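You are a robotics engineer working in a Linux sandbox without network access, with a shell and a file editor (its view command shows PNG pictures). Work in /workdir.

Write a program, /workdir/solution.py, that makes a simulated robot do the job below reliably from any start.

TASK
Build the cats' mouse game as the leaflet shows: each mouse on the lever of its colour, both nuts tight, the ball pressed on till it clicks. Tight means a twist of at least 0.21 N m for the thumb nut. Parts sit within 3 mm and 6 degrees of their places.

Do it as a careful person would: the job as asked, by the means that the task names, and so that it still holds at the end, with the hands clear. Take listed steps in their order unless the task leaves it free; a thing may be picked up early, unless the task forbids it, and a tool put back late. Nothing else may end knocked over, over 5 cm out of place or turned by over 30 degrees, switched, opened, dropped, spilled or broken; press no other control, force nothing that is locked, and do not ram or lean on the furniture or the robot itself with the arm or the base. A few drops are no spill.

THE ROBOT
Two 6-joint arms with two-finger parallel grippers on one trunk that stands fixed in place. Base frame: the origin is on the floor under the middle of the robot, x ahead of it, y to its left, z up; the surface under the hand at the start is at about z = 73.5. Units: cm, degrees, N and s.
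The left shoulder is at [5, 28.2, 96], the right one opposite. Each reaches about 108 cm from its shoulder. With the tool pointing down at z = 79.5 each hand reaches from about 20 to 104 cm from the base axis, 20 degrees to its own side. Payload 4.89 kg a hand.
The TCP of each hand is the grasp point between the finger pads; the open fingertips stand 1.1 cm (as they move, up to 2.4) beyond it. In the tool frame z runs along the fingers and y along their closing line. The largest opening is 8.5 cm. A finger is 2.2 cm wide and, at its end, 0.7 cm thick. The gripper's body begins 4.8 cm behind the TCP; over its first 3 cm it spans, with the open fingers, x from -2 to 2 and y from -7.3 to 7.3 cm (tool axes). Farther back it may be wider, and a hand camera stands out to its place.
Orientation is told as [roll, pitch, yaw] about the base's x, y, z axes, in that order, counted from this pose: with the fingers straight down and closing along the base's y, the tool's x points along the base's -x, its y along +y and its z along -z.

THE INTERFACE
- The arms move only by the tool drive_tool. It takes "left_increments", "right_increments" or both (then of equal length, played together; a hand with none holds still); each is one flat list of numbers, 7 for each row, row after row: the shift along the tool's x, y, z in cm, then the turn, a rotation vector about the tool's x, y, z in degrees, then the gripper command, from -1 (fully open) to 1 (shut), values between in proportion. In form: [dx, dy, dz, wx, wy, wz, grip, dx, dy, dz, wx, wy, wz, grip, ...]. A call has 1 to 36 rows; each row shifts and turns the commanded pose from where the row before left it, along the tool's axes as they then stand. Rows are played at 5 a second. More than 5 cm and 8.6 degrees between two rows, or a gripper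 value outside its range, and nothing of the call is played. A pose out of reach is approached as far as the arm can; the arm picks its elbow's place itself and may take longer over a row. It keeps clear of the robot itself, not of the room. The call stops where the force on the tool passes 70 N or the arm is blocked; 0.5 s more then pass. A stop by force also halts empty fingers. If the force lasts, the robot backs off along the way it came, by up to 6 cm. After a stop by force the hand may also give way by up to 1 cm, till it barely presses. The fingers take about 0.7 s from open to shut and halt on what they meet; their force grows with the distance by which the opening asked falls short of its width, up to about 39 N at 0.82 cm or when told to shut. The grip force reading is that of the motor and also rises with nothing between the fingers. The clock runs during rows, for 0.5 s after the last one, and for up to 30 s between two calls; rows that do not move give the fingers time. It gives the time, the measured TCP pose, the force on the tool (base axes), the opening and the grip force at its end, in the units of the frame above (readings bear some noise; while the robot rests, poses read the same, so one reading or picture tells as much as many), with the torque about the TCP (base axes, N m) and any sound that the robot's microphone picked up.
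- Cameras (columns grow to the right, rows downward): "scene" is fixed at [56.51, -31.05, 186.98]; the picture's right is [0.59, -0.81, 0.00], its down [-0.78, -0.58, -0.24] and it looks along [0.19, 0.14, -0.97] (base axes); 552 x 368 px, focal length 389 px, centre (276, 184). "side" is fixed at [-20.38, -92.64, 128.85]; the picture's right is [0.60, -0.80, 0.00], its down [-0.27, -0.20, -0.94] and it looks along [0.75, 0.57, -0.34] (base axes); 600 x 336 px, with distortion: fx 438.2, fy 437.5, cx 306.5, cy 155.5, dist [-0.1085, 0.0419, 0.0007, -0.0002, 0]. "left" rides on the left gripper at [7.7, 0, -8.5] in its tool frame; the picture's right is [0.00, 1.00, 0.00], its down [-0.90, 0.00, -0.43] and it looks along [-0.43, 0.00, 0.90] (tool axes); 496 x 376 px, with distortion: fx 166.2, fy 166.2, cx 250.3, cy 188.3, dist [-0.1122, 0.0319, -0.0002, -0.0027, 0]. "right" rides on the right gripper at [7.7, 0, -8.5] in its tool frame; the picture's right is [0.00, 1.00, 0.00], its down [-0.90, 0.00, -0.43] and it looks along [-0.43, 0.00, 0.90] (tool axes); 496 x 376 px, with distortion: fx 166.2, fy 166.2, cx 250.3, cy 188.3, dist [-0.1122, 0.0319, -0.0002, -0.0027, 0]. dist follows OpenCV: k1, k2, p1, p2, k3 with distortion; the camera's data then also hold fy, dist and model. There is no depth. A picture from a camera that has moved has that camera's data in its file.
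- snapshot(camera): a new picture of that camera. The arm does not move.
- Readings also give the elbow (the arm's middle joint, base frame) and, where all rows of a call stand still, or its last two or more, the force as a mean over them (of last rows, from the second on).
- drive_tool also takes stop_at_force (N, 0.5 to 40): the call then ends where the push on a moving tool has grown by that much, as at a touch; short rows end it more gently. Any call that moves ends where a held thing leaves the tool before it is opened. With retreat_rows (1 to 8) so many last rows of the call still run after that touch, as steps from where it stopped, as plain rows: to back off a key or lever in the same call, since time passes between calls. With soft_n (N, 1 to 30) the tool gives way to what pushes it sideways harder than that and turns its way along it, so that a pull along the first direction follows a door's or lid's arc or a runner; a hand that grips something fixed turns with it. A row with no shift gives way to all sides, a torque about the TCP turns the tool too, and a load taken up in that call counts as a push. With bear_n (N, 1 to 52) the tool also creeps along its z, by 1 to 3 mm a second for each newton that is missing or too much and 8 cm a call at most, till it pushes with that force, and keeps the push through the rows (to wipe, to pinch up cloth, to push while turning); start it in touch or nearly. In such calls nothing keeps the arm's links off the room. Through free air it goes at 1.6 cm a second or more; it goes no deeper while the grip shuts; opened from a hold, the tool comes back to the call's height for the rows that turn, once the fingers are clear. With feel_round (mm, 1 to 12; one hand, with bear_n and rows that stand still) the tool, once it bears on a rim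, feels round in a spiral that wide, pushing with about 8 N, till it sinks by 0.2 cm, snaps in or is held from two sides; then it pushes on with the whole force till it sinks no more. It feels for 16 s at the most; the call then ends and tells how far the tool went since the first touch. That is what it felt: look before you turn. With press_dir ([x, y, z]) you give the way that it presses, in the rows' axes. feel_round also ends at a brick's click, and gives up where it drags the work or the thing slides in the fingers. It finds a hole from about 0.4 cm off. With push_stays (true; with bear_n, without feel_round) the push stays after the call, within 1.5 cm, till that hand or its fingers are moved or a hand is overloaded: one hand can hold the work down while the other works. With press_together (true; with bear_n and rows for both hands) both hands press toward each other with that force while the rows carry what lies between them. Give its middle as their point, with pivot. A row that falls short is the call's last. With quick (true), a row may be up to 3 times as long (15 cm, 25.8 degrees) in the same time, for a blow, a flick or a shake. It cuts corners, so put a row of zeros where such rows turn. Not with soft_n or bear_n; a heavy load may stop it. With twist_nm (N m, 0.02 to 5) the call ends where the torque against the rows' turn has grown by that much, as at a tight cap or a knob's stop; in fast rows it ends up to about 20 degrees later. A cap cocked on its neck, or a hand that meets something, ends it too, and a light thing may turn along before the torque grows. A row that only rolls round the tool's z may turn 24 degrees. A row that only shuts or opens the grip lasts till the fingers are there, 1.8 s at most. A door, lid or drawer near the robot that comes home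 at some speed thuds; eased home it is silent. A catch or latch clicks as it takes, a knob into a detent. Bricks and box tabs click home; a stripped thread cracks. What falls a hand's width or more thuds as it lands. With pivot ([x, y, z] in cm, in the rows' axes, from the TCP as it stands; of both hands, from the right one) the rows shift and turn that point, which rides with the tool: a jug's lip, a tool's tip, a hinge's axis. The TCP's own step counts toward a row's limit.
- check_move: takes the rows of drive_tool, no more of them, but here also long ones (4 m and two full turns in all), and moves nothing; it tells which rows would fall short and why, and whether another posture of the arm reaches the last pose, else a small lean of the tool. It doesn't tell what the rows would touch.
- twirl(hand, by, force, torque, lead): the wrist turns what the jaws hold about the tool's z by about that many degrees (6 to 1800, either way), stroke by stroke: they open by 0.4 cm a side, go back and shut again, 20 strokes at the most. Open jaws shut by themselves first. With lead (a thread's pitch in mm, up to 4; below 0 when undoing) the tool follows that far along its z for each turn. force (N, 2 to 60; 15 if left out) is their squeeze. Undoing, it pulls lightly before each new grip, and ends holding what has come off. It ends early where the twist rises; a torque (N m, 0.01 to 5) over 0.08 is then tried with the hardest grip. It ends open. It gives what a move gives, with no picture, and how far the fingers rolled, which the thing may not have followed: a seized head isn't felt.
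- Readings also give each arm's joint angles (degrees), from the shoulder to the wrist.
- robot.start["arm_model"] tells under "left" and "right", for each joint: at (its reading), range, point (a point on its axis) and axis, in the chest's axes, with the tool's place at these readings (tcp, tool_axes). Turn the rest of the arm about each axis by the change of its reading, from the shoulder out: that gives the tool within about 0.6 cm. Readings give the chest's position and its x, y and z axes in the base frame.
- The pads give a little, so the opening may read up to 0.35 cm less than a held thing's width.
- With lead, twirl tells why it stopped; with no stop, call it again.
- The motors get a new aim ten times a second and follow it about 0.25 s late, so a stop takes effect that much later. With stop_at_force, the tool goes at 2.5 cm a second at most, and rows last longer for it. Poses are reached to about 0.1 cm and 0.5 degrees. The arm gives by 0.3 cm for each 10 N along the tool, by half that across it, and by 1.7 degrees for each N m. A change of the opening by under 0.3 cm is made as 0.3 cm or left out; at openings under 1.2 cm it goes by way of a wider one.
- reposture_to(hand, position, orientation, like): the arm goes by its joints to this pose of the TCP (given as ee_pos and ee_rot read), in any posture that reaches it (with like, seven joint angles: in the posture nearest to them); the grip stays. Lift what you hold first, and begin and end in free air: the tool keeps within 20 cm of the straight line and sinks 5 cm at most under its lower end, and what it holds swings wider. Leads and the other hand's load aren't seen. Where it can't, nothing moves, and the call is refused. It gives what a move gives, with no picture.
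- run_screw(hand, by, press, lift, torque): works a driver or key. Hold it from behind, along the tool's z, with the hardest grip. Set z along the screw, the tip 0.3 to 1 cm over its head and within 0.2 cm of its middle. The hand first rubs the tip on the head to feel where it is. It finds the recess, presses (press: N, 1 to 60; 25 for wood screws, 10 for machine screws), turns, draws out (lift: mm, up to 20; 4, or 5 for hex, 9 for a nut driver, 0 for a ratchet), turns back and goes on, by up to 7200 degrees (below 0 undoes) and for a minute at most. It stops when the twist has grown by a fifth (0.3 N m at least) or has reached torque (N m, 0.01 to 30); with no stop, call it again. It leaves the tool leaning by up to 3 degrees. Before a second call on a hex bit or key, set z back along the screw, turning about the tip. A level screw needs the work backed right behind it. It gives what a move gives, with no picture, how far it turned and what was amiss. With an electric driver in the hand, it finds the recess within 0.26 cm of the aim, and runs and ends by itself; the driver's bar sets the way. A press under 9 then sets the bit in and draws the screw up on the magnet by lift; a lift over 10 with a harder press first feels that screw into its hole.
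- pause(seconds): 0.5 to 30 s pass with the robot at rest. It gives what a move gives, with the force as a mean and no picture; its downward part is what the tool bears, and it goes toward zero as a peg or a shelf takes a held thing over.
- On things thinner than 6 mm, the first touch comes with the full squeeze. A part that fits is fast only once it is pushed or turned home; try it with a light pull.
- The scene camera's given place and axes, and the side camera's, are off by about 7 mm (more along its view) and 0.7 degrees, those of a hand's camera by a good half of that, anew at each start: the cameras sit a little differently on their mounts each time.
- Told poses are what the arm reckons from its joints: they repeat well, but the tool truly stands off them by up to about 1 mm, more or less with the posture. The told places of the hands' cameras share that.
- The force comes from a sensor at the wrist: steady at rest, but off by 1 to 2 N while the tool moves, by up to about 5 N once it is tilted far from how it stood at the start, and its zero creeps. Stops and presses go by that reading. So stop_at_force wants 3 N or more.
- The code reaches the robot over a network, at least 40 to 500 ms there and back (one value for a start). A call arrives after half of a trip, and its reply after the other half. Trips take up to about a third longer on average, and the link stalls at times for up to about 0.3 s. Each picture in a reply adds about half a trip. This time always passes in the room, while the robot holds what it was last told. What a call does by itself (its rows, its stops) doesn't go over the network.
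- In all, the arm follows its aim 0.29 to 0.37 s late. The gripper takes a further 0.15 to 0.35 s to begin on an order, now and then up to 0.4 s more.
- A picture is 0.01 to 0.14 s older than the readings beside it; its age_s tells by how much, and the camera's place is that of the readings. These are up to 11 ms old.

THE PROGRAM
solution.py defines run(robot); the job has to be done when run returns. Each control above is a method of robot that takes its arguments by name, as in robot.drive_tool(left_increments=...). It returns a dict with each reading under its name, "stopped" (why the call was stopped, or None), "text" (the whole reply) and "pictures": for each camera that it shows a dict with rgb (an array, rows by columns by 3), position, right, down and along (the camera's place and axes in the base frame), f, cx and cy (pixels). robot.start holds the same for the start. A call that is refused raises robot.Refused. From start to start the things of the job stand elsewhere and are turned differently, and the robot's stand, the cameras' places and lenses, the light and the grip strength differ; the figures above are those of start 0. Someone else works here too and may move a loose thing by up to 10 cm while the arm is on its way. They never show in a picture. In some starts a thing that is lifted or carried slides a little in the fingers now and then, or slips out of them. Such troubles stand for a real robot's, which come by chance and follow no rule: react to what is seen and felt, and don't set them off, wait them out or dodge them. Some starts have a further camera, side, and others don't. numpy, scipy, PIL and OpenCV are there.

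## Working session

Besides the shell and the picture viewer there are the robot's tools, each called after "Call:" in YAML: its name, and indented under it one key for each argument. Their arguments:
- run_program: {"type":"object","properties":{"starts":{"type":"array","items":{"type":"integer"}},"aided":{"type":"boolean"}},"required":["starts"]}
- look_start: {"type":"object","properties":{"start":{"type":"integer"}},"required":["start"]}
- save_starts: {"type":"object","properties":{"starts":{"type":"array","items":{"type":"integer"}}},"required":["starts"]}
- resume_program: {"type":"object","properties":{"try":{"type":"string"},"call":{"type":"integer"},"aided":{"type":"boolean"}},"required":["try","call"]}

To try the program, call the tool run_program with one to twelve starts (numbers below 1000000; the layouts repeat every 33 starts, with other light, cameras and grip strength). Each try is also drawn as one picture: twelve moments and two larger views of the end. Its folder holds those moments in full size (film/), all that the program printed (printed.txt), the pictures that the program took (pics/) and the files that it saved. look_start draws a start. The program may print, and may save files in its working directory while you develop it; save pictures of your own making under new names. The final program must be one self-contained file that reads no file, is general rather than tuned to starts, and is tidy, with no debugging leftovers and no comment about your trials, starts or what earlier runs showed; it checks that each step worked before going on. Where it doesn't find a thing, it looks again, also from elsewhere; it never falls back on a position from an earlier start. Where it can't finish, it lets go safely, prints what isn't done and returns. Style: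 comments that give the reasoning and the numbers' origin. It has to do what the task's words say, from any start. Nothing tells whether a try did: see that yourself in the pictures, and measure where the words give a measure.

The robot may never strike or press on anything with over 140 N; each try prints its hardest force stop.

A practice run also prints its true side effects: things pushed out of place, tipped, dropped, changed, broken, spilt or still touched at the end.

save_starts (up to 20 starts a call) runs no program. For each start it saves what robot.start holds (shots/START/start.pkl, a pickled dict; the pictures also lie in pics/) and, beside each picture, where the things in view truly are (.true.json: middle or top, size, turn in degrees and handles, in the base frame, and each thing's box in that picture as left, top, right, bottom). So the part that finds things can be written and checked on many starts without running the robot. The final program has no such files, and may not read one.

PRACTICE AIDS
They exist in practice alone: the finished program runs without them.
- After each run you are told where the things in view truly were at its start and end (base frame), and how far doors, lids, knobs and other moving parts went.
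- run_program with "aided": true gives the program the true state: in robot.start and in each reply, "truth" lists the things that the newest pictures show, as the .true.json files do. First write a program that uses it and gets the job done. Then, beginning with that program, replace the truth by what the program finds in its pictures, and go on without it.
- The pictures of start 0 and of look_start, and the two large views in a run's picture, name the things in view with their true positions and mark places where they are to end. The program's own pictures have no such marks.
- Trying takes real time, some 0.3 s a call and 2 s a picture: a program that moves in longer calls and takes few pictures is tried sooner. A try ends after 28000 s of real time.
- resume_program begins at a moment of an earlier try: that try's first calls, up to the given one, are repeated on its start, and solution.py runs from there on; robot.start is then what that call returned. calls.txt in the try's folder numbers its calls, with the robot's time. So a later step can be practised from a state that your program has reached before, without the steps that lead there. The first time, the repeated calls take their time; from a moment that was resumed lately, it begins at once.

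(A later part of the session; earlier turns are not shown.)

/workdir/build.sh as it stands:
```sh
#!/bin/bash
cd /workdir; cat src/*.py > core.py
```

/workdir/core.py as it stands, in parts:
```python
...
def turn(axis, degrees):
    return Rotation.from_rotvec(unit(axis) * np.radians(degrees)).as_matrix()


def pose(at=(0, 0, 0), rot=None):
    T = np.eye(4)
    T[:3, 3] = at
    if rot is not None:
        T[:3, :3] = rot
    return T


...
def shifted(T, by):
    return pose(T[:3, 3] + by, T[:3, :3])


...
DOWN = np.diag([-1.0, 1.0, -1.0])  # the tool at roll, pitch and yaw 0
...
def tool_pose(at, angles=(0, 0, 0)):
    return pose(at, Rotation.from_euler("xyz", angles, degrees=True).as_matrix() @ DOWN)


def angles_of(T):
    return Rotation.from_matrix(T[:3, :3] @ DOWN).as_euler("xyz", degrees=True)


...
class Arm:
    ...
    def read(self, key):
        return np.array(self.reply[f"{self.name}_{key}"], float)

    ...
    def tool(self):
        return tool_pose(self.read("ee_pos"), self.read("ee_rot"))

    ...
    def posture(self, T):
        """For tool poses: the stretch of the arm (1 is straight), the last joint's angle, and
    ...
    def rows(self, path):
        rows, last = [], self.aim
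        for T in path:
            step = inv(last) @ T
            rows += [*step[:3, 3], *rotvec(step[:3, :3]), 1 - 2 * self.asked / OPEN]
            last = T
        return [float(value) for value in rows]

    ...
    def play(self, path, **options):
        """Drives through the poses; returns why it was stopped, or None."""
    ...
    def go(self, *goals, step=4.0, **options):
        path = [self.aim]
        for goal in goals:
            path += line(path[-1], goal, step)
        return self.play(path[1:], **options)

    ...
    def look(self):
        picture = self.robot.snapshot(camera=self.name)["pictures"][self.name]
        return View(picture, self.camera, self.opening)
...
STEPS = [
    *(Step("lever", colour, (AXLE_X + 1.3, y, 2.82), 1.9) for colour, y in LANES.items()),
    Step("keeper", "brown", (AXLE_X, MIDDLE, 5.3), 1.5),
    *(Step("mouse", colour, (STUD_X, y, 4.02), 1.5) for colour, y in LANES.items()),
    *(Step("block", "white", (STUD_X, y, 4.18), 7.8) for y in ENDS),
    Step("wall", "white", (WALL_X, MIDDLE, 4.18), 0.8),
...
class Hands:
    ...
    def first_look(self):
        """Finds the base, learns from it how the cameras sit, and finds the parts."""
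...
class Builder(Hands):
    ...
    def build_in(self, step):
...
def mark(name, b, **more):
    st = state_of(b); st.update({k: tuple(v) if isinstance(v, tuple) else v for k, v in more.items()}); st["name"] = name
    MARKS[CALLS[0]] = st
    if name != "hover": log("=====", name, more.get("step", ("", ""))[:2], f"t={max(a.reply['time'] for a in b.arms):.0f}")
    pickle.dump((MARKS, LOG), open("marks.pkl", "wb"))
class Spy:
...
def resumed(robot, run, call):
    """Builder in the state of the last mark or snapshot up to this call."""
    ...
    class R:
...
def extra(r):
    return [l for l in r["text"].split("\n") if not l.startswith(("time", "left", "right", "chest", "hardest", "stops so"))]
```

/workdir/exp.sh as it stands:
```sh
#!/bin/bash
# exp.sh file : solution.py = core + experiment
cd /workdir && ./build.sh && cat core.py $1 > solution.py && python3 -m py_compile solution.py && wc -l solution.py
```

```bash
cd /workdir; cat src/80_build.py
```

```text
# ----------------------------------------------------------------------------------------------
# Building.
# ----------------------------------------------------------------------------------------------

HOVER = 0.7  # how far over its peg or slot a part is lined up
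FIRM = 10  # N; more than feeling round bears with, so that never starts on a part that is sinking
# How far a part may be off where it was taken, and how far it may slide and swing between the pads.
GRIPPED, SLID = (0.06, 0.02, 0.06, 0.3, 0.6, 0.3), (0.5, 0.03, 0.5, 0.5, 8, 0.5)
PITCH = 1.1  # mm; the nuts sink 0.31 cm in 1050 degrees
TIGHT = 0.3  # N m: the task's 0.21, and room for the error of the wrist's reading


class Builder(Hands):
    def near_place(self):
        """Where the base has to be for a hand to come straight down on the studs and the wall."""
        T = pose((*self.scene.base.T[:2, 3], BOARD))
        far = np.array([pose((x, y, 10), DOWN)
                        for x, y in ((WALL_X, MIDDLE), (STUD_X, ENDS[0]), (STUD_X, ENDS[1]))])
        while np.min([arm.posture(T @ far)[0] for arm in self.arms], 0).max() > 0.977:
            T = shifted(T, -0.25 * X)
        return T

    def look_at_base(self):
        base, views = self.scene.base, []
        for _ in range(2):
            point = apply(base.T, (0, 2, 3))
            views.append(self.look_at(self.nearest(point), point, views, 24, base))
        if not self.scene.find_base_near(views):
            self.scene.find_again(self.survey())
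            raise Setback("the base was not where it had been")
        return views

    def fetch_base(self):
        """Clears the way and draws the base nearer, by one of its bearings."""
        scene, base, goal = self.scene, self.scene.base, self.near_place()
        way = base.T[0, 3] - goal[0, 3]
        if way < 1 and abs(heading(base.T)) < 10:
            return
        lane = Body(Shape().box((-12, 10 + way), (-19.5, 19.5), (-1, 3)), goal)
        built = [part for part in scene.parts if part.on_base is not None]
        for part in scene.bodies(base, *built)[::-1]:
            if depth_in(apply(part.T, part.shape.cloud), lane).max() > 0:
                self.put_aside(part, (lane,))
        views = self.look_at_base()
        move = plan_move(base.kind, Holds(self.arms, base.kind, [base.T], Ground(scene, base)),
                         Holds(self.arms, base.kind, [goal], Ground(scene, base, *built)))
        if not move:
            raise Setback("the base is out of reach")
        self.take(base, move, views)
        stopped = move.arm.go(goal @ move.grip, step=0.8, stop_at_force=25)
        log("   drag", stopped, move.arm.read("ft_force"))  # DBG
        self.release(move.arm, move.release)
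        self.look_at_base()
        if base.T[0, 3] - goal[0, 3] > 1.5:
            raise Setback("the base did not come along")

    def see_both(self, body, views, *more):
        """Fits the base and a body to the same pictures, so that the arm's errors drop out."""
        scene = self.scene
        base = Body(scene.base.shape, scene.base.T, (0.3, 0.3, 0.1, 0.3, 0.3, 1))
        others = [b for b in scene.bodies(scene.base) if not any(
            b is o.part for o in (body, *more))]
        fit([base, body, *more], views, others, (4, 2, 1, 0.6))
        if base.support < 0.45:
            raise Setback("the base is not where it was")
        scene.move_base(pose((*base.T[:2, 3], BOARD), turn(Z, heading(base.T))))
        return base

    def in_hand(self, view):
        """Where the held part is in the fingers: as it was taken, unless it has slid."""
        part, others = self.held, self.scene.bodies(self.held, near=view.tool[:3, 3], radius=10)
        shape = part.shape
        if part.kind.give:
            shape = shape.squeezed(view.opening / self.move.width)
        taken, slid = (Body(shape, part.T, slack, True, part) for slack in (GRIPPED, SLID))
        fit([taken], [view], others, (2, 1))
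        fit([slid], [view], others, (8, 5, 3, 2, 1))
        if slid.support > taken.support + 0.08:
            log("   SLID", (slid.T - part.T)[:3, 3], rotvec(slid.T[:3, :3] @ part.T[:3, :3].T), round(taken.support, 2), round(slid.support, 2))  # DBG
            part.T = slid.T
        return Body(shape, part.T, GRIPPED, True, part)

    def line_up(self, arm, step, spin):
        """Brings the part just over its seat, first seen from a little higher. Returns the tool
        pose at which it will be home."""
        scene, part = self.scene, self.held
        self.travel(arm, arm.within_reach(shifted(
            scene.base.T @ pose(step.at) @ spin @ inv(part.T), (step.entry + HOVER + 1.5) * Z)))
        # A mouse's peg is on a lever, and that has some play.
        levers = [p for p in scene.parts if step.sort == "mouse" and p.name == f"{step.colour} lever"]
        for _ in range(5):
            view = arm.look()
            held = self.in_hand(view)
            pegs = [Body(p.shape, p.T, (0.2, 0.2, 0.1, 0.5, 0.5, 1.5), part=p) for p in levers]
            base = self.see_both(held, [view], *pegs)
            seat = base.T @ pose(step.at) @ spin
            for peg in pegs:
                seat[:2, 3] = apply(peg.T, (6.2, 0, 2))[:2]
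            home, up = seat @ inv(held.T), (step.entry + HOVER) * base.T[:3, 2]
            log("   line up", (home[:3, 3] + up - view.true_tool[:3, 3]), rotvec(home[:3, :3] @ view.true_tool[:3, :3].T), "held", (held.T - part.T)[:3, 3], rotvec(held.T[:3, :3] @ part.T[:3, :3].T), "base", round(base.T[2, 3] - BOARD, 2), rotvec(base.T[:3, :3]), "sup", np.array([b.support for b in (base, held, *pegs)]))  # DBG
            if apart(held.T, inv(self.move.grip))[0] > 0.3 or apart(held.T, inv(self.move.grip))[1] > 3:
                if (Ground(scene).room(arm, home, self.move.release) < -0.1 or arm.posture(home)[0] > STRETCH
                        or step.sort == "nut" and angle(home[:3, 2], -Z) > 3):
                    raise Setback(f"the {part.name} has slid too far in the fingers")
            ends = apply(held.T, part.shape.cloud)
            miss = np.abs(apply(shifted(home, up), ends) - apply(view.true_tool, ends)).max((0)) / (1, 1, 3)
            arm.go(shifted(home, up) @ inv(view.true_tool) @ arm.aim, step=1)
            self.check_hold(arm)
            if miss.max() < 0.25:
                break
        part.T = held.T
        return shifted(arm.aim, -up)

    def lower(self, arm, home, short=0.3):
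        """Lowers the part till it touches. Where that is too soon, a firmer push gets it over a
        chamfer or past a rub; if it stays, it bears on a rim, and the hand feels round."""
        down = unit(home[:3, 3] - arm.aim[:3, 3])

        def left():
            return (home[:3, 3] - arm.tool[:3, 3]) @ down

        for _ in range(3):
            for force, pace in (TOUCH, 0.4), (FIRM, 0.2):
                arm.go(shifted(arm.aim, (left() + 0.4) * down), step=pace, stop_at_force=force)
                self.check_hold(arm)
                log("   lower", force, arm.tool[:3, 3] - home[:3, 3], "F", arm.read("ft_force"), "M", arm.read("moment"), bool(arm.reply["stopped"]), *extra(arm.reply)[1:])  # DBG
                if left() < short:
                    return
            arm.play([arm.aim] * 2, bear_n=8, feel_round=3, press_dir=list(down @ arm.aim[:3, :3]))
            self.check_hold(arm)
            log("   feel", arm.tool[:3, 3] - home[:3, 3], "F", arm.read("ft_force"), [x[:90] for x in extra(arm.reply)])  # DBG
            if left() < short:
                return
        raise Setback(f"the {self.held.name} does not go in")

    def tighten(self, arm, home):
        """Twirls the nut down, some six turns, till the twist is reached with it on the lid."""
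        nut, self.held = self.held, None
        nut.held, grip = False, nut.T
        for _ in range(7):
            arm.note(self.robot.twirl(hand=arm.name, by=1800, lead=PITCH, torque=TIGHT), arm.aim)
            arm.asked, tight = arm.opening, "torque" in (arm.reply["stopped"] or "")
            nut.T, left = arm.tool @ grip, arm.tool[2, 3] - home[2, 3]
            log("   twirl", arm.tool[:3, 3] - home[:3, 3], angles_of(arm.tool), extra(arm.reply))  # DBG
            arm.go(pose(arm.aim[:3, 3], home[:3, :3]), step=1)
            if tight and left < 0.35:
                return
            seen = Body(nut.shape, pose(nut.T[:3, 3]), (0.2, 0.2, 0.3, 2, 2, 2), part=nut)
            base = self.see_both(seen, [arm.look()])
            log("   nut", (inv(base.T) @ seen.T)[:3, 3], round(seen.support, 2), (seen.T - arm.tool @ grip)[:3, 3])  # DBG
            if seen.support < 0.5:
                break
            arm.go(shifted(arm.aim, (seen.T - arm.tool)[:3, 3] * (1, 1, 0)))
            if tight:  # too soon, so it sits askew: back off and let the thread take anew
                arm.note(self.robot.twirl(hand=arm.name, by=-300, lead=-PITCH), arm.aim)
                arm.asked = seen.shape.cloud[:, 0].max() * 2 + 1.2
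                arm.go(arm.aim, pose(arm.aim[:3, 3], home[:3, :3]))
        arm.go(shifted(arm.aim, RISE * Z), step=1.5)
        raise Setback("a nut did not get tight")

    def press_on(self, arm, home):
        mark("press", self)  # DBG
        for force in 12, 20, 28, 36, 46:
            arm.play([arm.aim] * 5, bear_n=force, press_dir=list(-arm.aim[2, :3]))
            log("   press", force, arm.tool[:3, 3] - home[:3, 3], arm.read("ft_force"), arm.opening, extra(arm.reply))  # DBG
            arm.look()
            if "click" in arm.reply["text"]:
                break

    def prepare(self, part, step):
        """Returns the move that takes the part to its seat. Where none does so from where it is,
        as it leans, lies or is too far off, it is first stood on a better spot."""
        scene = self.scene
        for _ in range(4):
            views, take = self.holds_on(part)
            ground = Ground(scene, part)
            put = Holds(self.arms, part.kind, [scene.base.T @ pose(step.at)], ground,
                        step.entry + HOVER, 1 if step.sort == "nut" else 56)
            move = plan_move(part.kind, take, put) if part.flat and part.lean < 5 else None
            log("plan", part.name, part.centre, f"merit {part.merit:.2f} lean {part.lean:.0f} flat {part.flat}", move and round(move.cost, 1))  # DBG
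            if move:
                return move, views
            move = plan_rest(scene, ground, part, take, put)
            if not move:
                raise Setback(f"there is no way to bring the {part.name} to its place")
            self.shift(part, move, views)
        raise Setback(f"the {part.name} does not come to stand upright")

    def build_in(self, step):
        scene = self.scene
        self.fetch_base()
        loose = [p for p in scene.parts if p.name == f"{step.colour} {step.sort}" and p.on_base is None]
        part = min(loose, key=lambda p: 999 if p.T is None else
                   np.linalg.norm(p.centre - apply(scene.base.T, step.at)) + 2 * p.lean)
        move, views = self.prepare(part, step)
        self.take(part, move, views)
        arm, spin = move.arm, inv(scene.base.T @ pose(step.at)) @ move.goal
        if step.sort == "nut":  # from this turn of the hand, the strokes keep its camera off the post
            spin = pose(rot=turn(Z, -angles_of(move.goal @ move.grip)[2])) @ spin
        mark("hover", self, step=step, arm=arm.name, spin=spin)  # DBG
        self.seat(arm, part, step, spin)

    def seat(self, arm, part, step, spin):
        home = self.line_up(arm, step, spin)
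        self.lower(arm, home, {"nut": step.entry, "ball": step.entry + 0.3}.get(step.sort, 0.35))
        # The light base goes along with the part where the hand has pushed it aside.
        self.scene.move_base(shifted(self.scene.base.T, 0.7 * (arm.tool - home)[:3, 3] * (1, 1, 0)))
        if step.sort == "nut":
            self.tighten(arm, home)
            arm.go(arm.within_reach(shifted(arm.aim, RISE * Z)), step=1.5)
        else:
            if step.sort == "ball":
                self.press_on(arm, home)
            self.release(arm, self.move.release, max(RISE, step.entry + HOVER))
        self.check_seat(arm, part, pose(step.at) @ spin)

    def check_seat(self, arm, part, place):
        """Sees whether the part has stayed in its place; in doubt, also from two other sides."""
        views = [arm.look()]
        while True:
            body = Body(part.shape, self.scene.base.T @ place, (0.2, 0.2, 0.05, 1, 1, 1), part=part)
            base = self.see_both(body, views)
            off, tilt = apart(base.T @ place, body.T)
            log("   seated", (inv(base.T) @ body.T - place)[:3, 3], rotvec((inv(base.T) @ body.T)[:3, :3] @ place[:3, :3].T), f"sup {body.support:.2f} {base.support:.2f} base", base.T[:3, 3], round(heading(base.T), 2))  # DBG
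            if body.support > 0.5 and off < 0.5 and tilt < 5:
                part.on_base = inv(base.T) @ body.T
                self.scene.move_base(self.scene.base.T)
                return
            if len(views) > 1:
                raise Setback(f"the {part.name} does not sit in its place")
            for _ in range(2):
                views.append(self.look_at(arm, part.centre, views, but=part))

    def persist(self, action, *arguments):
        """Does the action; after a setback the hand is emptied and the base is seen anew."""
        for attempt in range(5):
            try:
                if self.held:
                    self.put_back()
                if attempt and self.scene.base.T is not None:
                    self.look_at_base()
                return action(*arguments)
            except Setback as setback:
                print(f"Setback: {setback}.")
                log("SETBACK", setback)  # DBG
        raise Setback("there were too many setbacks")


def run(robot):
    builder = Builder(robot)
    builder.persist(builder.first_look)
    mark("surveyed", builder)  # DBG
    builder.persist(builder.fetch_base)
    for step in STEPS:
        mark("step", builder, step=step)  # DBG
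        builder.persist(builder.build_in, step)
```

```bash
cd /workdir; grep -n "ball" runs/016_start4/log.txt | head; awk '/step \(.ball/{f=1} f' runs/016_start4/log.txt | cut -c1-260 | head -40; cat o2.py lg.py; cat exp/rest2.py
```

```text
2:[51] take pink ball right angles [-0.01 -0.09 15.  ] shift [-0.01  0.02 -0.  ] 0.1deg merit 0.93
200:[571] ===== step ('ball', 'pink') t=1619
201:[576] plan pink ball [ 81.83 -48.29  75.9 ] merit 0.78 lean 0 flat True 0.0
202:[579] take pink ball right angles [  0.06  -0.06 -15.  ] shift [ 0.01  0.01 -0.01] 0.1deg merit 0.95
215:[605] SETBACK the pink ball does not sit in its place
217:[615] plan pink ball [ 78.51 -12.69  94.85] merit 0.80 lean 23 flat False None
218:[618] take pink ball right angles [ -0.68  23.9  -45.57] shift [ 0.02 -0.   -0.07] 0.8deg merit 0.87
220:[625] SETBACK the pink ball is caught
224:[695] SETBACK the pink ball was not found
229:[789] SETBACK the pink ball was not found
[571] ===== step ('ball', 'pink') t=1619
[576] plan pink ball [ 81.83 -48.29  75.9 ] merit 0.78 lean 0 flat True 0.0
[579] take pink ball right angles [  0.06  -0.06 -15.  ] shift [ 0.01  0.01 -0.01] 0.1deg merit 0.95
[582]    width 2.52 4.0 off [0.05 0.01 0.11] [ 0.14  0.44 -0.1 ] F [ 0.9 -1.1  2.9] None
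[584]    line up [ 0.21 -0.05 -1.38] [-0.04  0.52 -0.2 ] held [ 0.09  0.03 -0.04] [ 0.17  0.31 -0.14] base 0.03 [-0.16  0.25 -0.41] sup [0.7  0.64]
[586]    line up [-0.07 -0.    0.01] [-0.17  0.12  0.19] held [ 0.08  0.03 -0.03] [ 0.09 -0.07 -0.04] base 0.02 [-0.22  0.25 -0.62] sup [0.72 0.64]
[588]    lower 4 [ 0.01 -0.03  1.23] F [ 0.4 -1.   1.7] M [0.17 0.   0.  ] True
[588] ===== press ('', '') t=1658
[589]    press 12 [ 0.01 -0.02  1.23] [-0.9 -1.8 11.9] 2.52 []
[591]    press 20 [ 0.04 -0.01  1.22] [-2.4 -2.2 19.3] 2.52 []
[593]    press 28 [0.06 0.   1.22] [-3.5 -2.7 28.2] 2.52 []
[595]    press 36 [0.07 0.01 1.21] [-0.2 -2.9 35.7] 2.52 []
[597]    press 46 [ 0.25 -0.29  0.92] [ 3.4 -8.8 41.9] 2.56 []
[601]    seated [0.41 0.19 0.05] [-0.5  -1.47 -0.19] sup 0.45 0.76 base [79.88  1.83 74.37] -0.42
[605]    seated [ 0.42 -0.25  0.01] [ 1.76 -1.01 -0.11] sup 0.22 0.76 base [79.92  1.86 74.38] -0.35
[605] SETBACK the pink ball does not sit in its place
[610] base [79.96  2.   74.45] -0.09 [0.73]
[615] plan pink ball [ 78.51 -12.69  94.85] merit 0.80 lean 23 flat False None
[618] take pink ball right angles [ -0.68  23.9  -45.57] shift [ 0.02 -0.   -0.07] 0.8deg merit 0.87
[621]    width 2.48 4.0 off [-0.2  -0.04  0.05] [-0.31  0.11  0.43] F [-3.1  1.8  4. ] None
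[625] SETBACK the pink ball is caught
[630] base [80.    1.79 74.44] 0.2 [0.85]
[665] base [80.01  1.76 74.43] 0.02 [0.71]
[695] base [80.02  1.81 74.44] 0.01 [0.69]
[695] SETBACK the pink ball was not found
[700] base [79.99  1.77 74.44] 0.14 [0.84]
[729] base [80.03  1.79 74.42] 0.03 [0.69]
[759] base [80.05  1.81 74.41] -0.09 [0.66]
[789] base [80.02  1.75 74.43] -0.01 [0.72]
[789] SETBACK the pink ball was not found
[794] base [79.99  1.8  74.44] 0.14 [0.85]
[823] base [80.02  1.8  74.42] -0.05 [0.67]
[853] base [80.05  1.8  74.4 ] -0.17 [0.68]
[883] base [80.04  1.8  74.4 ] -0.1 [0.67]
[883] SETBACK the pink ball was not found
"""o2.py run:call[:x0,y0,x1,y1] ... (rows split by /) -> tmp/a.png ; suffix n = no overlay"""
from lg import *
from dims import overlay
from ortho import stack
rows=[[]]
for a in sys.argv[1:]:
    if a=='/': rows.append([]); continue
    f=a.split(':'); run=f[0] or run; raw=f[1].endswith('n'); n=int(f[1].rstrip('n'))
    crop=tuple(map(int,f[2].split(','))) if len(f)>2 else (110,30,390,300)
    v=getviews(run,[n])[0]; S=scene_of(v.state)
    im=np.ascontiguousarray(overlay(v,[] if raw else S.bodies(near=v.tool[:3,3],radius=25),min(560/(crop[2]-crop[0]),5),crop=crop)); cv2.putText(im,f'{run[4:]}:{n}',(3,15),0,.5,(255,255,255)); rows[-1].append(im)
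stack(rows,'a')
import pickle,sys
from core import *
np.set_printoptions(precision=2,suppress=True,linewidth=220)
def loadlog(run): return pickle.load(open(f'/workdir/runs/{run}/marks.pkl','rb'))
def view_of(run,entry,cams=None):
    n,_,k,e=entry; p=dict(e['picture']); p['rgb']=cv2.imread(f'/workdir/runs/{run}/views/{n}.png')[:,:,::-1].copy()
    a=e['state']['arms'][0 if k['camera']=='left' else 1]
    if cams is not None and k['camera'] in cams: c=cams[k['camera']]
    else:
        c=Camera(); c.error=a[2].copy(); c.woods=[a[3]]*9 if a[3] is not None else []
        if cams is not None: cams[k['camera']]=c
    v=View(p,c,e['opening']); v.n=n; v.hand=k['camera']; v.state=e['state']; v.truth=e.get('truth'); return v
def getviews(run,ns):
    M,L=loadlog(run); D={l[0]:l for l in L}; cams={}
    return [view_of(run,D[n],cams) for n in ns]
def scene_of(st):
    S=Scene()
    for p,v in zip((S.base,*S.parts),st['parts']): p.T,p.held,p.on_base,p.flat,p.merit=v
    S.board.T=st['board']; return S
if __name__=='__main__':
    M,L=loadlog(sys.argv[1]); a,b=int(sys.argv[2]),int(sys.argv[3])
    for n,name,k,e in L:
        if a<=n<=b:
            if name=='snapshot': print(n,'snap',k['camera']); continue
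            h=k.get('hand') or ('left' if 'left_increments' in k else 'right'); rows=np.reshape(k.get(h+'_increments',[0]*7),(-1,7))
            print(n,name[:5],h[0],len(rows),rows[:,:6].sum(0),{x:y for x,y in k.items() if 'incr' not in x},f"t{e['time']:.1f}",np.array(e[h+'_ee_pos']),np.array(e[h+'_ee_rot']),'w',e[h+'_width'],'F',np.array(e[h+'_ft_force']),(e['stopped'] or '')[:int(sys.argv[4]) if len(sys.argv)>4 else 0],e.get('sound',''))
@guarded
def run(robot):
    b,st=resumed(robot,'014_start8',400)
    b.arms[0].camera.error[2]+=.1; b.arms[1].camera.error[2]+=.09
    a=b.arms[1]; a.asked=a.opening; home=tool_pose((85.67,-2.69,85.17),(0,0,16)); part=b.held
    a.look()
    b.tighten(a,home)
    b.release(a,4.4); b.check_seat(a,part,pose(STEPS[13].at))
    for step in STEPS[14:]:
        mark("step", b, step=step)
        b.build_in(step)
```

```bash
cd /workdir; python3 o2.py 016_start4:585n 016_start4:590n 016_start4:598n / 016_start4:585 016_start4:603n 016_start4:605n; python3 lg.py 016_start4 582 601 100
```

```text
582 drive r 2 [0. 0. 0. 0. 0. 0.] {} t1647.0 [ 81.88 -48.3   77.2 ] [  0.2  -0.5 -15.1] w 2.52 F [ 0.9 -1.1  2.9]  
583 drive r 20 [  4.91  35.79 -22.02   0.04   0.08 -29.62] {} t1652.3 [ 77.74 -11.97  99.01] [ 0.  -0.4 14.7] w 2.52 F [ 0.5 -1.6  0.3]  
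584 snap right
585 drive r 2 [-0.2  -0.1   1.38 -0.1   0.52  0.2 ] {} t1654.4 [ 78.02 -12.01  97.67] [ 0.1  0.3 14.1] w 2.52 F [ 0.  -1.4  0.7]  
586 snap right
587 drive r 1 [ 0.07  0.02 -0.01  0.14  0.16 -0.19] {} t1656.5 [ 77.96 -12.07  97.68] [-0.1  0.7 14.6] w 2.52 F [ 0.5 -1.1  1.1]  
588 drive r 7 [-0.02 -0.    2.43  0.    0.    0.  ] {'stop_at_force': 4} t1658.3 [ 77.96 -12.08  96.88] [-0.1  0.6 14.5] w 2.52 F [ 0.4 -1.   1.7] stopped in row 5 (right hand): the force on the tool changed by as much as was asked; the commanded  
589 drive r 5 [0. 0. 0. 0. 0. 0.] {'bear_n': 12, 'press_dir': [np.float64(-0.01047178411624579), np.float64(0.0017452326684366168), np.float64(0.9999436463623113)]} t1660.4 [ 77.96 -12.07  96.88] [ 0.   0.4 14.6] w 2.52 F [-0.9 -1.8 11.9]  
590 snap right
591 drive r 5 [0. 0. 0. 0. 0. 0.] {'bear_n': 20, 'press_dir': [np.float64(-0.01047178411624579), np.float64(0.0017452326684366168), np.float64(0.9999436463623113)]} t1663.0 [ 77.99 -12.06  96.87] [ 0.   0.3 14.6] w 2.52 F [-2.4 -2.2 19.3]  
592 snap right
593 drive r 5 [0. 0. 0. 0. 0. 0.] {'bear_n': 28, 'press_dir': [np.float64(-0.01047178411624579), np.float64(0.0017452326684366168), np.float64(0.9999436463623113)]} t1665.6 [ 78.01 -12.05  96.87] [ 0.   0.1 14.6] w 2.52 F [-3.5 -2.7 28.2]  
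594 snap right
595 drive r 5 [0. 0. 0. 0. 0. 0.] {'bear_n': 36, 'press_dir': [np.float64(-0.01047178411624579), np.float64(0.0017452326684366168), np.float64(0.9999436463623113)]} t1668.3 [ 78.02 -12.04  96.86] [ 0.  -0.3 14.5] w 2.52 F [-0.2 -2.9 35.7]  
596 snap right
597 drive r 5 [0. 0. 0. 0. 0. 0.] {'bear_n': 46, 'press_dir': [np.float64(0.00523596383141958), np.float64(1.0842021724855044e-19), np.float64(0.9999862922474267)]} t1670.9 [ 78.2  -12.34  96.57] [-0.5 -0.3 14.5] w 2.56 F [ 3.4 -8.8 41.9]  
598 snap right
599 drive r 2 [0. 0. 0. 0. 0. 0.] {} t1674.3 [ 78.29 -12.33  96.5 ] [-0.4  0.  14.5] w 5.64 F [ 0.3 -0.4  1.1]  
600 drive r 4 [-0.03 -0.04 -5.   -0.    0.    0.  ] {} t1676.1 [ 78.02 -12.03  99.29] [-0.2  0.6 14.5] w 5.64 F [ 0.2 -0.6  0.9]  
601 snap rightTraceback (most recent call last):
  File "/workdir/o2.py", line 10, in <module>
    v=getviews(run,[n])[0]; S=scene_of(v.state)
      ~~~~~~~~^^^^^^^^^
  File "/workdir/lg.py", line 15, in getviews
    return [view_of(run,D[n],cams) for n in ns]
            ~~~~~~~^^^^^^^^^^^^^^^
  File "/workdir/lg.py", line 6, in view_of
    n,_,k,e=entry; p=dict(e['picture']); p['rgb']=cv2.imread(f'/workdir/runs/{run}/views/{n}.png')[:,:,::-1].copy()
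                          ~^^^^^^^^^^^
KeyError: 'picture'
```

View /workdir/tmp/a.png

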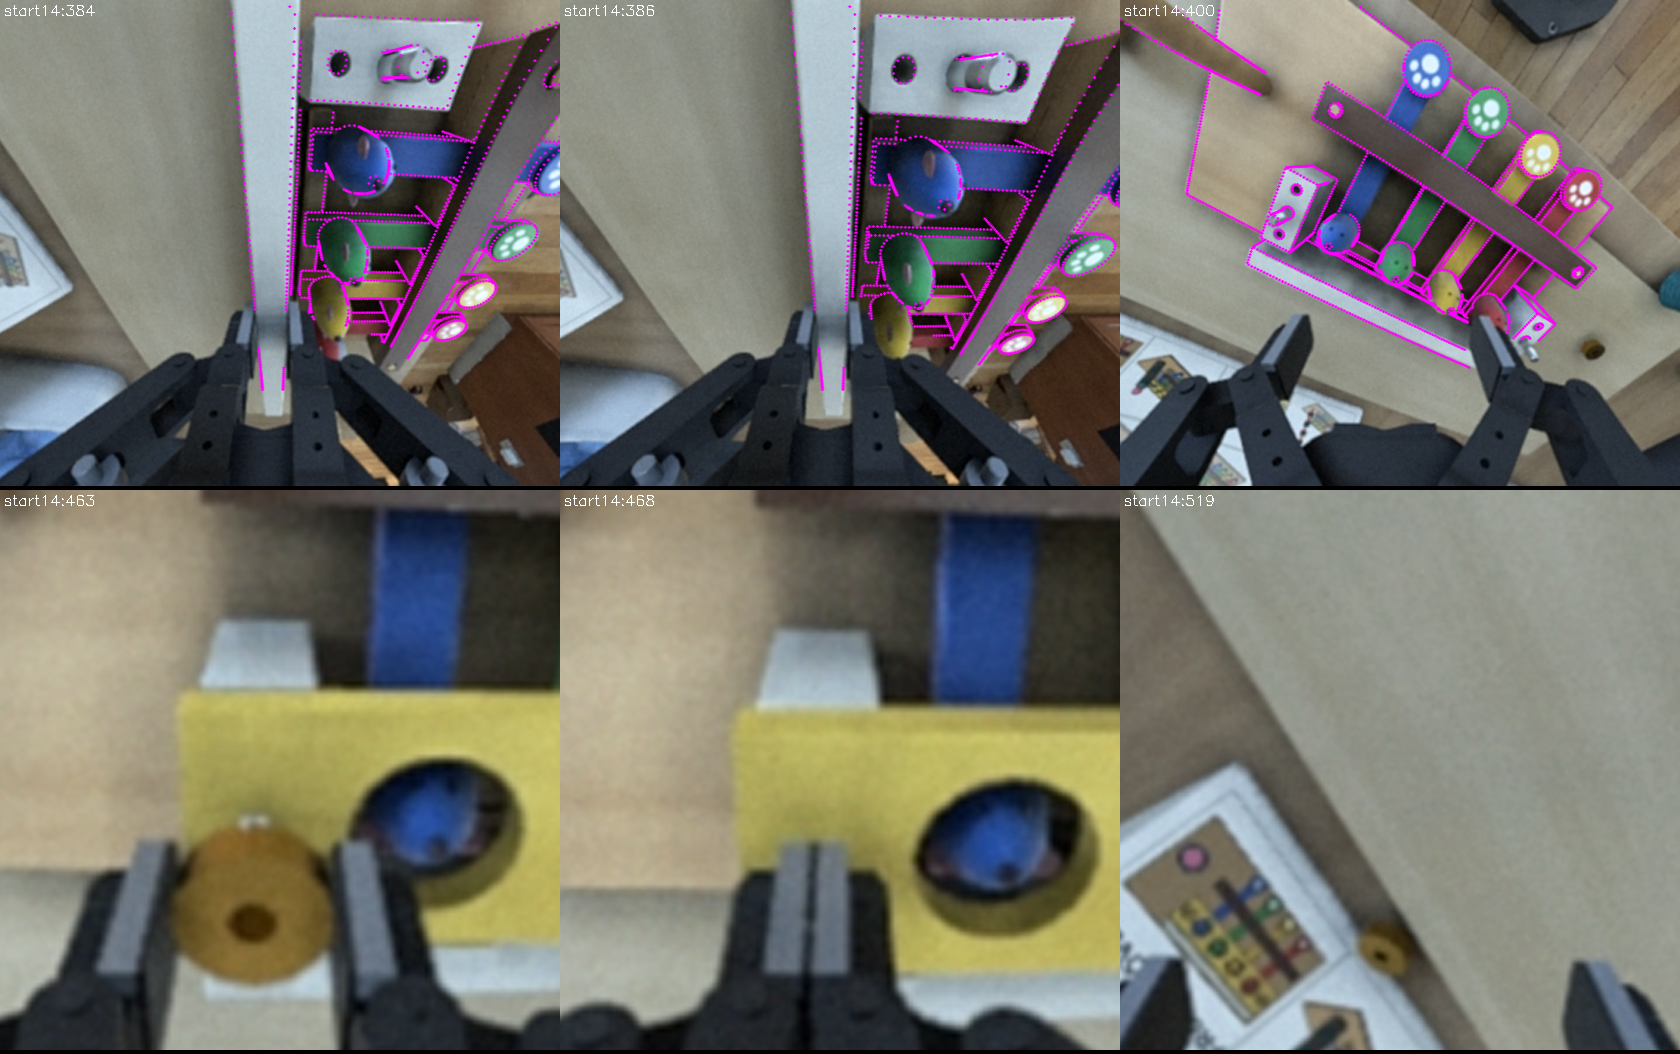

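```bash
cd /workdir; python3 o2.py 016_start4:586n:190,130,310,250 016_start4:590n:190,130,310,250 016_start4:598n:190,130,310,250 / 016_start4:586:190,130,310,250 016_start4:603n:170,80,330,240 016_start4:605n:170,80,330,240
```

```text
(no output)
```

View /workdir/tmp/a.png

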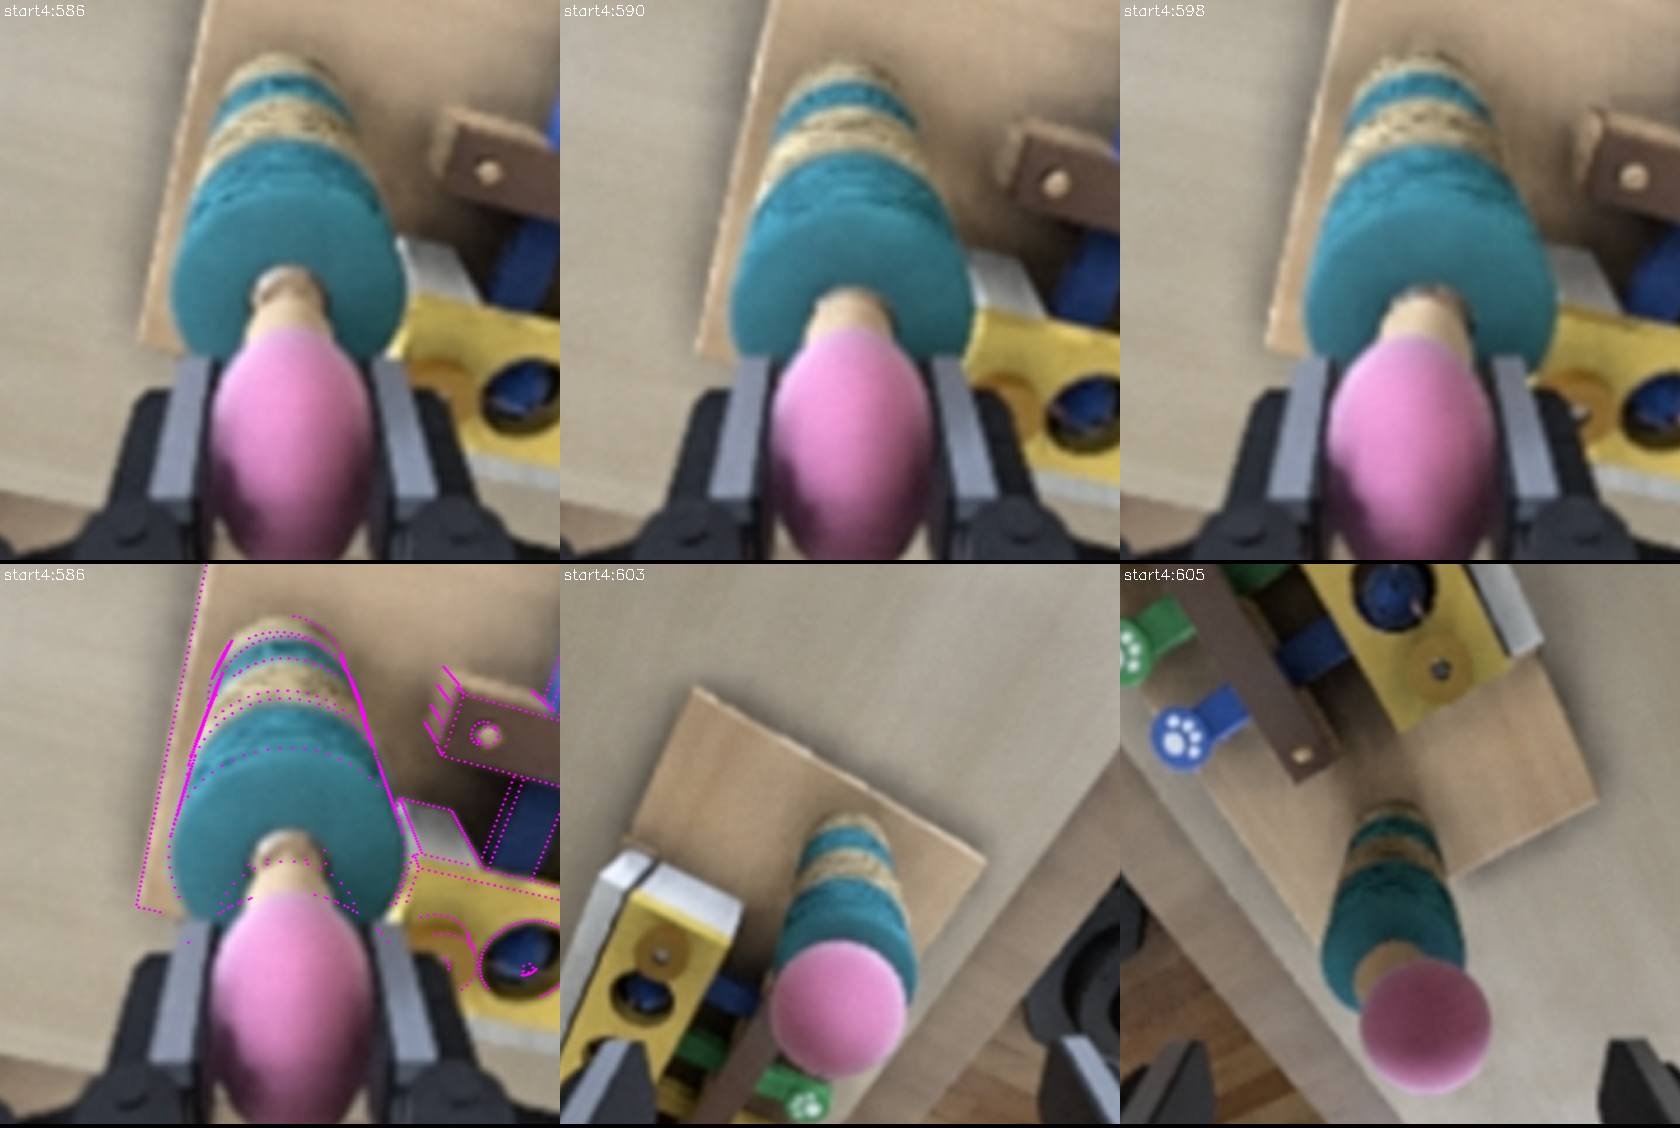

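```bash
cd /workdir; cat > exp/ball1.py <<'EOF'
def press_on(self, arm, home):
    mark("press", self)
    arm.look()
    arm.play([arm.aim] * 2, bear_n=45, feel_round=3, press_dir=list(-arm.aim[2, :3]))
    print("   press", arm.tool[:3, 3] - home[:3, 3], arm.read("ft_force"), arm.opening, extra(arm.reply), arm.reply.keys())
    arm.look()
    arm.go(shifted(arm.aim, 0.8 * Z), step=0.1, stop_at_force=5)
    print("   pull", arm.tool[:3, 3] - home[:3, 3], arm.read("ft_force"), arm.opening, extra(arm.reply))
    arm.look()
Builder.press_on = press_on
Builder.fetch_base = lambda self: None
@guarded
def run(robot):
    b = Builder(robot)
    b.first_look(); mark("surveyed", b)
    b.build_in(STEPS[-1])
EOF
./exp.sh exp/ball1.py
```

```text
1900 solution.py
```

Call:
run_program:
  starts: [4]
  aided: true

```text
start 4: the program ran to its end; ended at 184 s after 72 calls; force stops 0; side effects: none; picture: runs/017_start4/film.png
truly, at the start (base frame, cm): beech base middle [88.7, 2.0, 83.8], turned -90.0 degrees; red lever middle [91.0, 33.8, 75.7], turned -90.0 degrees; red mouse middle [78.2, -22.3, 76.6], turned -90.0 degrees; yellow lever middle [91.0, 26.3, 75.7], turned -90.0 degrees; yellow mouse middle [81.0, 46.1, 76.6], turned -17.0 degrees; green lever middle [91.0, -22.3, 75.7], turned -90.0 degrees; green mouse middle [71.3, -40.3, 76.6], turned -119.0 degrees; blue lever middle [91.0, -29.8, 75.7], turned -90.0 degrees; blue mouse middle [75.5, 46.6, 76.6], turned 126.0 degrees; keeper bar middle [88.0, 41.5, 75.0], turned 0.0 degrees; back wall middle [90.0, -34.7, 77.1], turned -3.0 degrees; side block middle [61.4, -12.9, 74.7], turned -165.0 degrees; side block middle [74.4, 19.8, 77.1], turned 0.0 degrees; cheese lid middle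 [72.1, 1.4, 75.0], turned -90.0 degrees; beige sisal drum middle [65.1, 36.8, 76.1], turned -158.0 degrees; teal sisal drum middle [67.9, -24.6, 76.4], turned 94.0 degrees
truly, at the end (base frame, cm): beech base middle [89.2, 1.6, 83.8], turned -92.0 degrees; red lever middle [91.0, 33.8, 75.7], turned -90.0 degrees; red mouse middle [78.2, -22.3, 76.6], turned -90.0 degrees; yellow lever middle [91.0, 26.3, 75.7], turned -90.0 degrees; yellow mouse middle [81.0, 46.1, 76.6], turned -17.0 degrees; green lever middle [91.0, -22.3, 75.7], turned -90.0 degrees; green mouse middle [71.3, -40.3, 76.6], turned -119.0 degrees; blue lever middle [91.0, -29.8, 75.7], turned -90.0 degrees; blue mouse middle [75.5, 46.6, 76.6], turned 126.0 degrees; keeper bar middle [88.0, 41.5, 75.0], turned 0.0 degrees; back wall middle [90.0, -34.7, 77.1], turned -3.0 degrees; side block middle [61.4, -12.9, 74.7], turned -165.0 degrees; side block middle [74.4, 19.8, 77.1], turned 0.0 degrees; cheese lid middle [72.1, 1.4, 75.0], turned -90.0 degrees; beige sisal drum middle [65.1, 36.8, 76.1], turned -158.0 degrees; teal sisal drum middle [67.9, -24.6, 76.4], turned 94.0 degrees
   press [-0.05 -0.38  1.22] [-3.1 -0.6  3.4] 2.52 ['the right tool went since the first touch: [-0.05, -0.39, -0.01]', 'stopped in row 2 (right hand): it sank and bears again, or is held from two sides; the commanded pose is now the measured one'] dict_keys(['stopped', 'text', 'time', 'left_ee_pos', 'left_ee_rot', 'left_ft_force', 'left_mean force', 'left_moment', 'left_width', 'left_gripper_force', 'left_joint angles', 'left_elbow', 'right_ee_pos', 'right_ee_rot', 'right_ft_force', 'right_mean force', 'right_moment', 'right_width', 'right_gripper_force', 'right_joint angles', 'right_elbow', "right joints allow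 a turn about the tool's z of", 'the right tool went since the first touch', 'chest position', 'chest axes', 'stopped in row 2 (right hand)', 'truth', 'pictures'])
   pull [ 0.05 -0.44  1.91] [ 0.1 -0.5  0.1] 2.52 []
Traceback (most recent call last):
  File "solution.py", line 1859, in run
    try: f(robot)
         ~^^^^^^^
  File "solution.py", line 1900, in run
    b.build_in(STEPS[-1])
    ~~~~~~~~~~^^^^^^^^^^^
  File "solution.py", line 1745, in build_in
    self.seat(arm, part, step, spin)
    ~~~~~~~~~^^^^^^^^^^^^^^^^^^^^^^^
  File "solution.py", line 1759, in seat
    self.check_seat(arm, part, pose(step.at) @ spin)
    ~~~~~~~~~~~~~~~^^^^^^^^^^^^^^^^^^^^^^^^^^^^^^^^^
  File "solution.py", line 1774, in check_seat
    raise Setback(f"the {part.name} does not sit in its place")
<run_path>.Setback: the pink ball does not sit in its place
```

```bash
cd /workdir; cat runs/017_start4/log.txt | cut -c1-250; python3 lg.py 017_start4 48 72 60
```

```text
[43] ===== surveyed ('', '') t=82
[48] plan pink ball [ 72.16 -16.48  76.8 ] merit 0.85 lean 0 flat True 0.2
[51] take pink ball right angles [-0.01 -0.13 15.  ] shift [-0.01  0.02 -0.01] 0.1deg merit 0.97
[54]    width 2.52 4.0 off [ 0.05 -0.    0.  ] [ 0.11 -0.13 -0.3 ] F [-0.2  0.3  3.1] None
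[56]    line up [-0.11  0.11 -1.31] [-0.1   0.14  0.12] held [0.07 0.02 0.01] [ 0.23 -0.28 -0.07] base 0.09 [-0.22 -0.18 -0.09] sup [0.73 0.63]
[58]    line up [-0.03 -0.01  0.08] [-0.11  0.16  0.07] held [0.07 0.02 0.01] [ 0.19 -0.24 -0.09] base 0.06 [-0.21 -0.11 -0.11] sup [0.74 0.7 ]
[60]    lower 4 [0.02 0.02 1.2 ] F [ 0.1 -0.1  0.4] M [0.01 0.01 0.01] True
[60] ===== press ('', '') t=152
[68]    seated [ 0.15  0.27 -0.07] [0.13 0.45 1.96] sup 0.28 0.70 base [89.2   1.51 74.47] -2.09
[72]    seated [ 0.24 -0.52  0.02] [ 0.85  1.08 -0.12] sup 0.36 0.71 base [89.29  1.55 74.45] -1.98
48 snap right
49 drive r 18 [  -0.62   -1.15   -0.44   -0.02   -0.01 -135.  ] {} t133.2 [ 72.22 -16.5   82.88] [ 0.1  0.1 14.7] w 5.64 F [0.9 0.1 1.1]  
50 drive r 2 [0. 0. 0. 0. 0. 0.] {} t134.6 [ 72.22 -16.51  82.88] [ 0.1  0.1 14.7] w 5.64 F [1.  0.1 1. ]  
51 snap right
52 drive r 1 [ 0.01  0.02  0.51  0.01 -0.11  0.  ] {} t136.5 [ 72.17 -16.44  82.38] [ 0.1  0.1 14.7] w 5.64 F [0.4 0.3 0.5]  
53 drive r 9 [ 0.01  0.    4.5   0.   -0.    0.  ] {'stop_at_force': 4} t139.2 [ 72.2  -16.44  77.89] [ 0.1  0.1 14.7] w 5.64 F [ 0.1 -0.2  0.5]  
54 drive r 2 [0. 0. 0. 0. 0. 0.] {} t141.9 [ 72.19 -16.44  77.99] [ 0.1  0.  14.7] w 2.52 F [-0.2  0.3  3.1]  
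55 drive r 16 [-15.33   0.43 -21.01   0.01   0.11  -0.  ] {} t146.3 [ 86.78 -12.13  98.97] [ 0.1  0.1 14.7] w 2.52 F [0.5 0.1 0.2]  
56 snap right
57 drive r 2 [ 0.08  0.13  1.31  0.06  0.16 -0.12] {} t148.6 [ 86.76 -12.    97.56] [ 0.1  0.  14.7] w 2.52 F [0.  0.2 0.2]  
58 snap right
59 drive r 1 [ 0.03  0.   -0.08  0.07  0.19 -0.07] {} t150.6 [ 86.76 -12.01  97.69] [-0.2  0.5 15.2] w 2.52 F [-0.1 -0.3  0.6]  
60 drive r 7 [-0.01 -0.01  2.55  0.    0.   -0.  ] {'stop_at_force': 4} t152.5 [ 86.75 -11.99  96.74] [-0.2  0.5 15.2] w 2.52 F [ 0.1 -0.1  0.4] stopped in row 5 (right hand): the force on the tool changed 
61 snap right
62 drive r 2 [0. 0. 0. 0. 0. 0.] {'bear_n': 45, 'feel_round': 3, 'press_dir': [np.float64(-0.008726535498373935), np.float64(0.0034905185019137933), np.float64(0.9999558309539394)]} t162.5 [ 86.68 -12.39  96.76] [ 1.2 -0.9 14.9] w 2.52 F [-3.1 -0.6  3.4] stopped in row 2 (right hand): it sank and bears again, or i 
63 snap right
64 drive r 8 [-0.01  0.02 -0.8   0.    0.    0.  ] {'stop_at_force': 5} t165.7 [ 86.78 -12.45  97.45] [ 1.2 -1.1 14.9] w 2.52 F [ 0.1 -0.5  0.1]  
65 snap right
66 drive r 2 [0. 0. 0. 0. 0. 0.] {} t168.2 [ 86.78 -12.44  97.45] [ 1.2 -1.1 14.9] w 5.64 F [ 0.  -0.7  0.3]  
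67 drive r 4 [-0.1  0.1 -5.   0.   0.   0. ] {} t170.1 [ 86.72 -12.35 102.46] [ 1.2 -1.1 14.9] w 5.64 F [0.5 0.1 0.2]  
68 snap right
69 drive r 14 [   0.9    -1.17    0.44    0.19    2.2  -105.07] {} t175.4 [ 87.53 -13.89 102.03] [  0.1  -0.1 119.8] w 8.52 F [0.2 0.1 0.4]  
70 snap right
71 drive r 32 [ -0.67   3.06   0.15 -28.54 -19.67 237.27] {} t183.7 [ 85.92 -10.91 102.12] [  13.1    7.4 -119.2] w 8.52 F [1.  0.  0.4]  
72 snap right
```

```bash
cd /workdir; cat > exp/ball2.py <<'EOF'
@guarded
def run(robot):
    b,st=resumed(robot,'017_start4',59)
    L,a=b.arms
    a.aim=tool_pose((86.76,-12.01,97.69),(0,0.2,15))
    P=np.array((86.75,-12,93.0)); R=turn(Z,45)@turn(X,-85)@DOWN
    T=pose(P-R@(6.8,0,1.0),R)
    print(L.posture(T)[:2])
    L.asked=0
    print(L.go(shifted(T,-12*R[:,2]+4*Z),T,T,step=3))
    L.look()
    def say(n): print(n,a.tool[:3,3],angles_of(a.tool),a.read("ft_force"),a.read("moment"),a.opening,[x[:80] for x in extra(a.reply)])
    a.go(shifted(a.aim,-2*Z),step=.3,stop_at_force=4); say('touch'); L.look()
    for k in range(9):
        a.aim=a.aim
        T=shifted(a.aim,-0.2*Z); r=b.robot.drive_tool(right_increments=a.rows([T,T,T])); a.reply=r; a.aim=T
        say(k); 
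        if k%2: L.look()
        if r['stopped'] or a.read('ft_force')[2]>50: break
    L.look()
EOF
./exp.sh exp/ball2.py
```

```text
1904 solution.py
```

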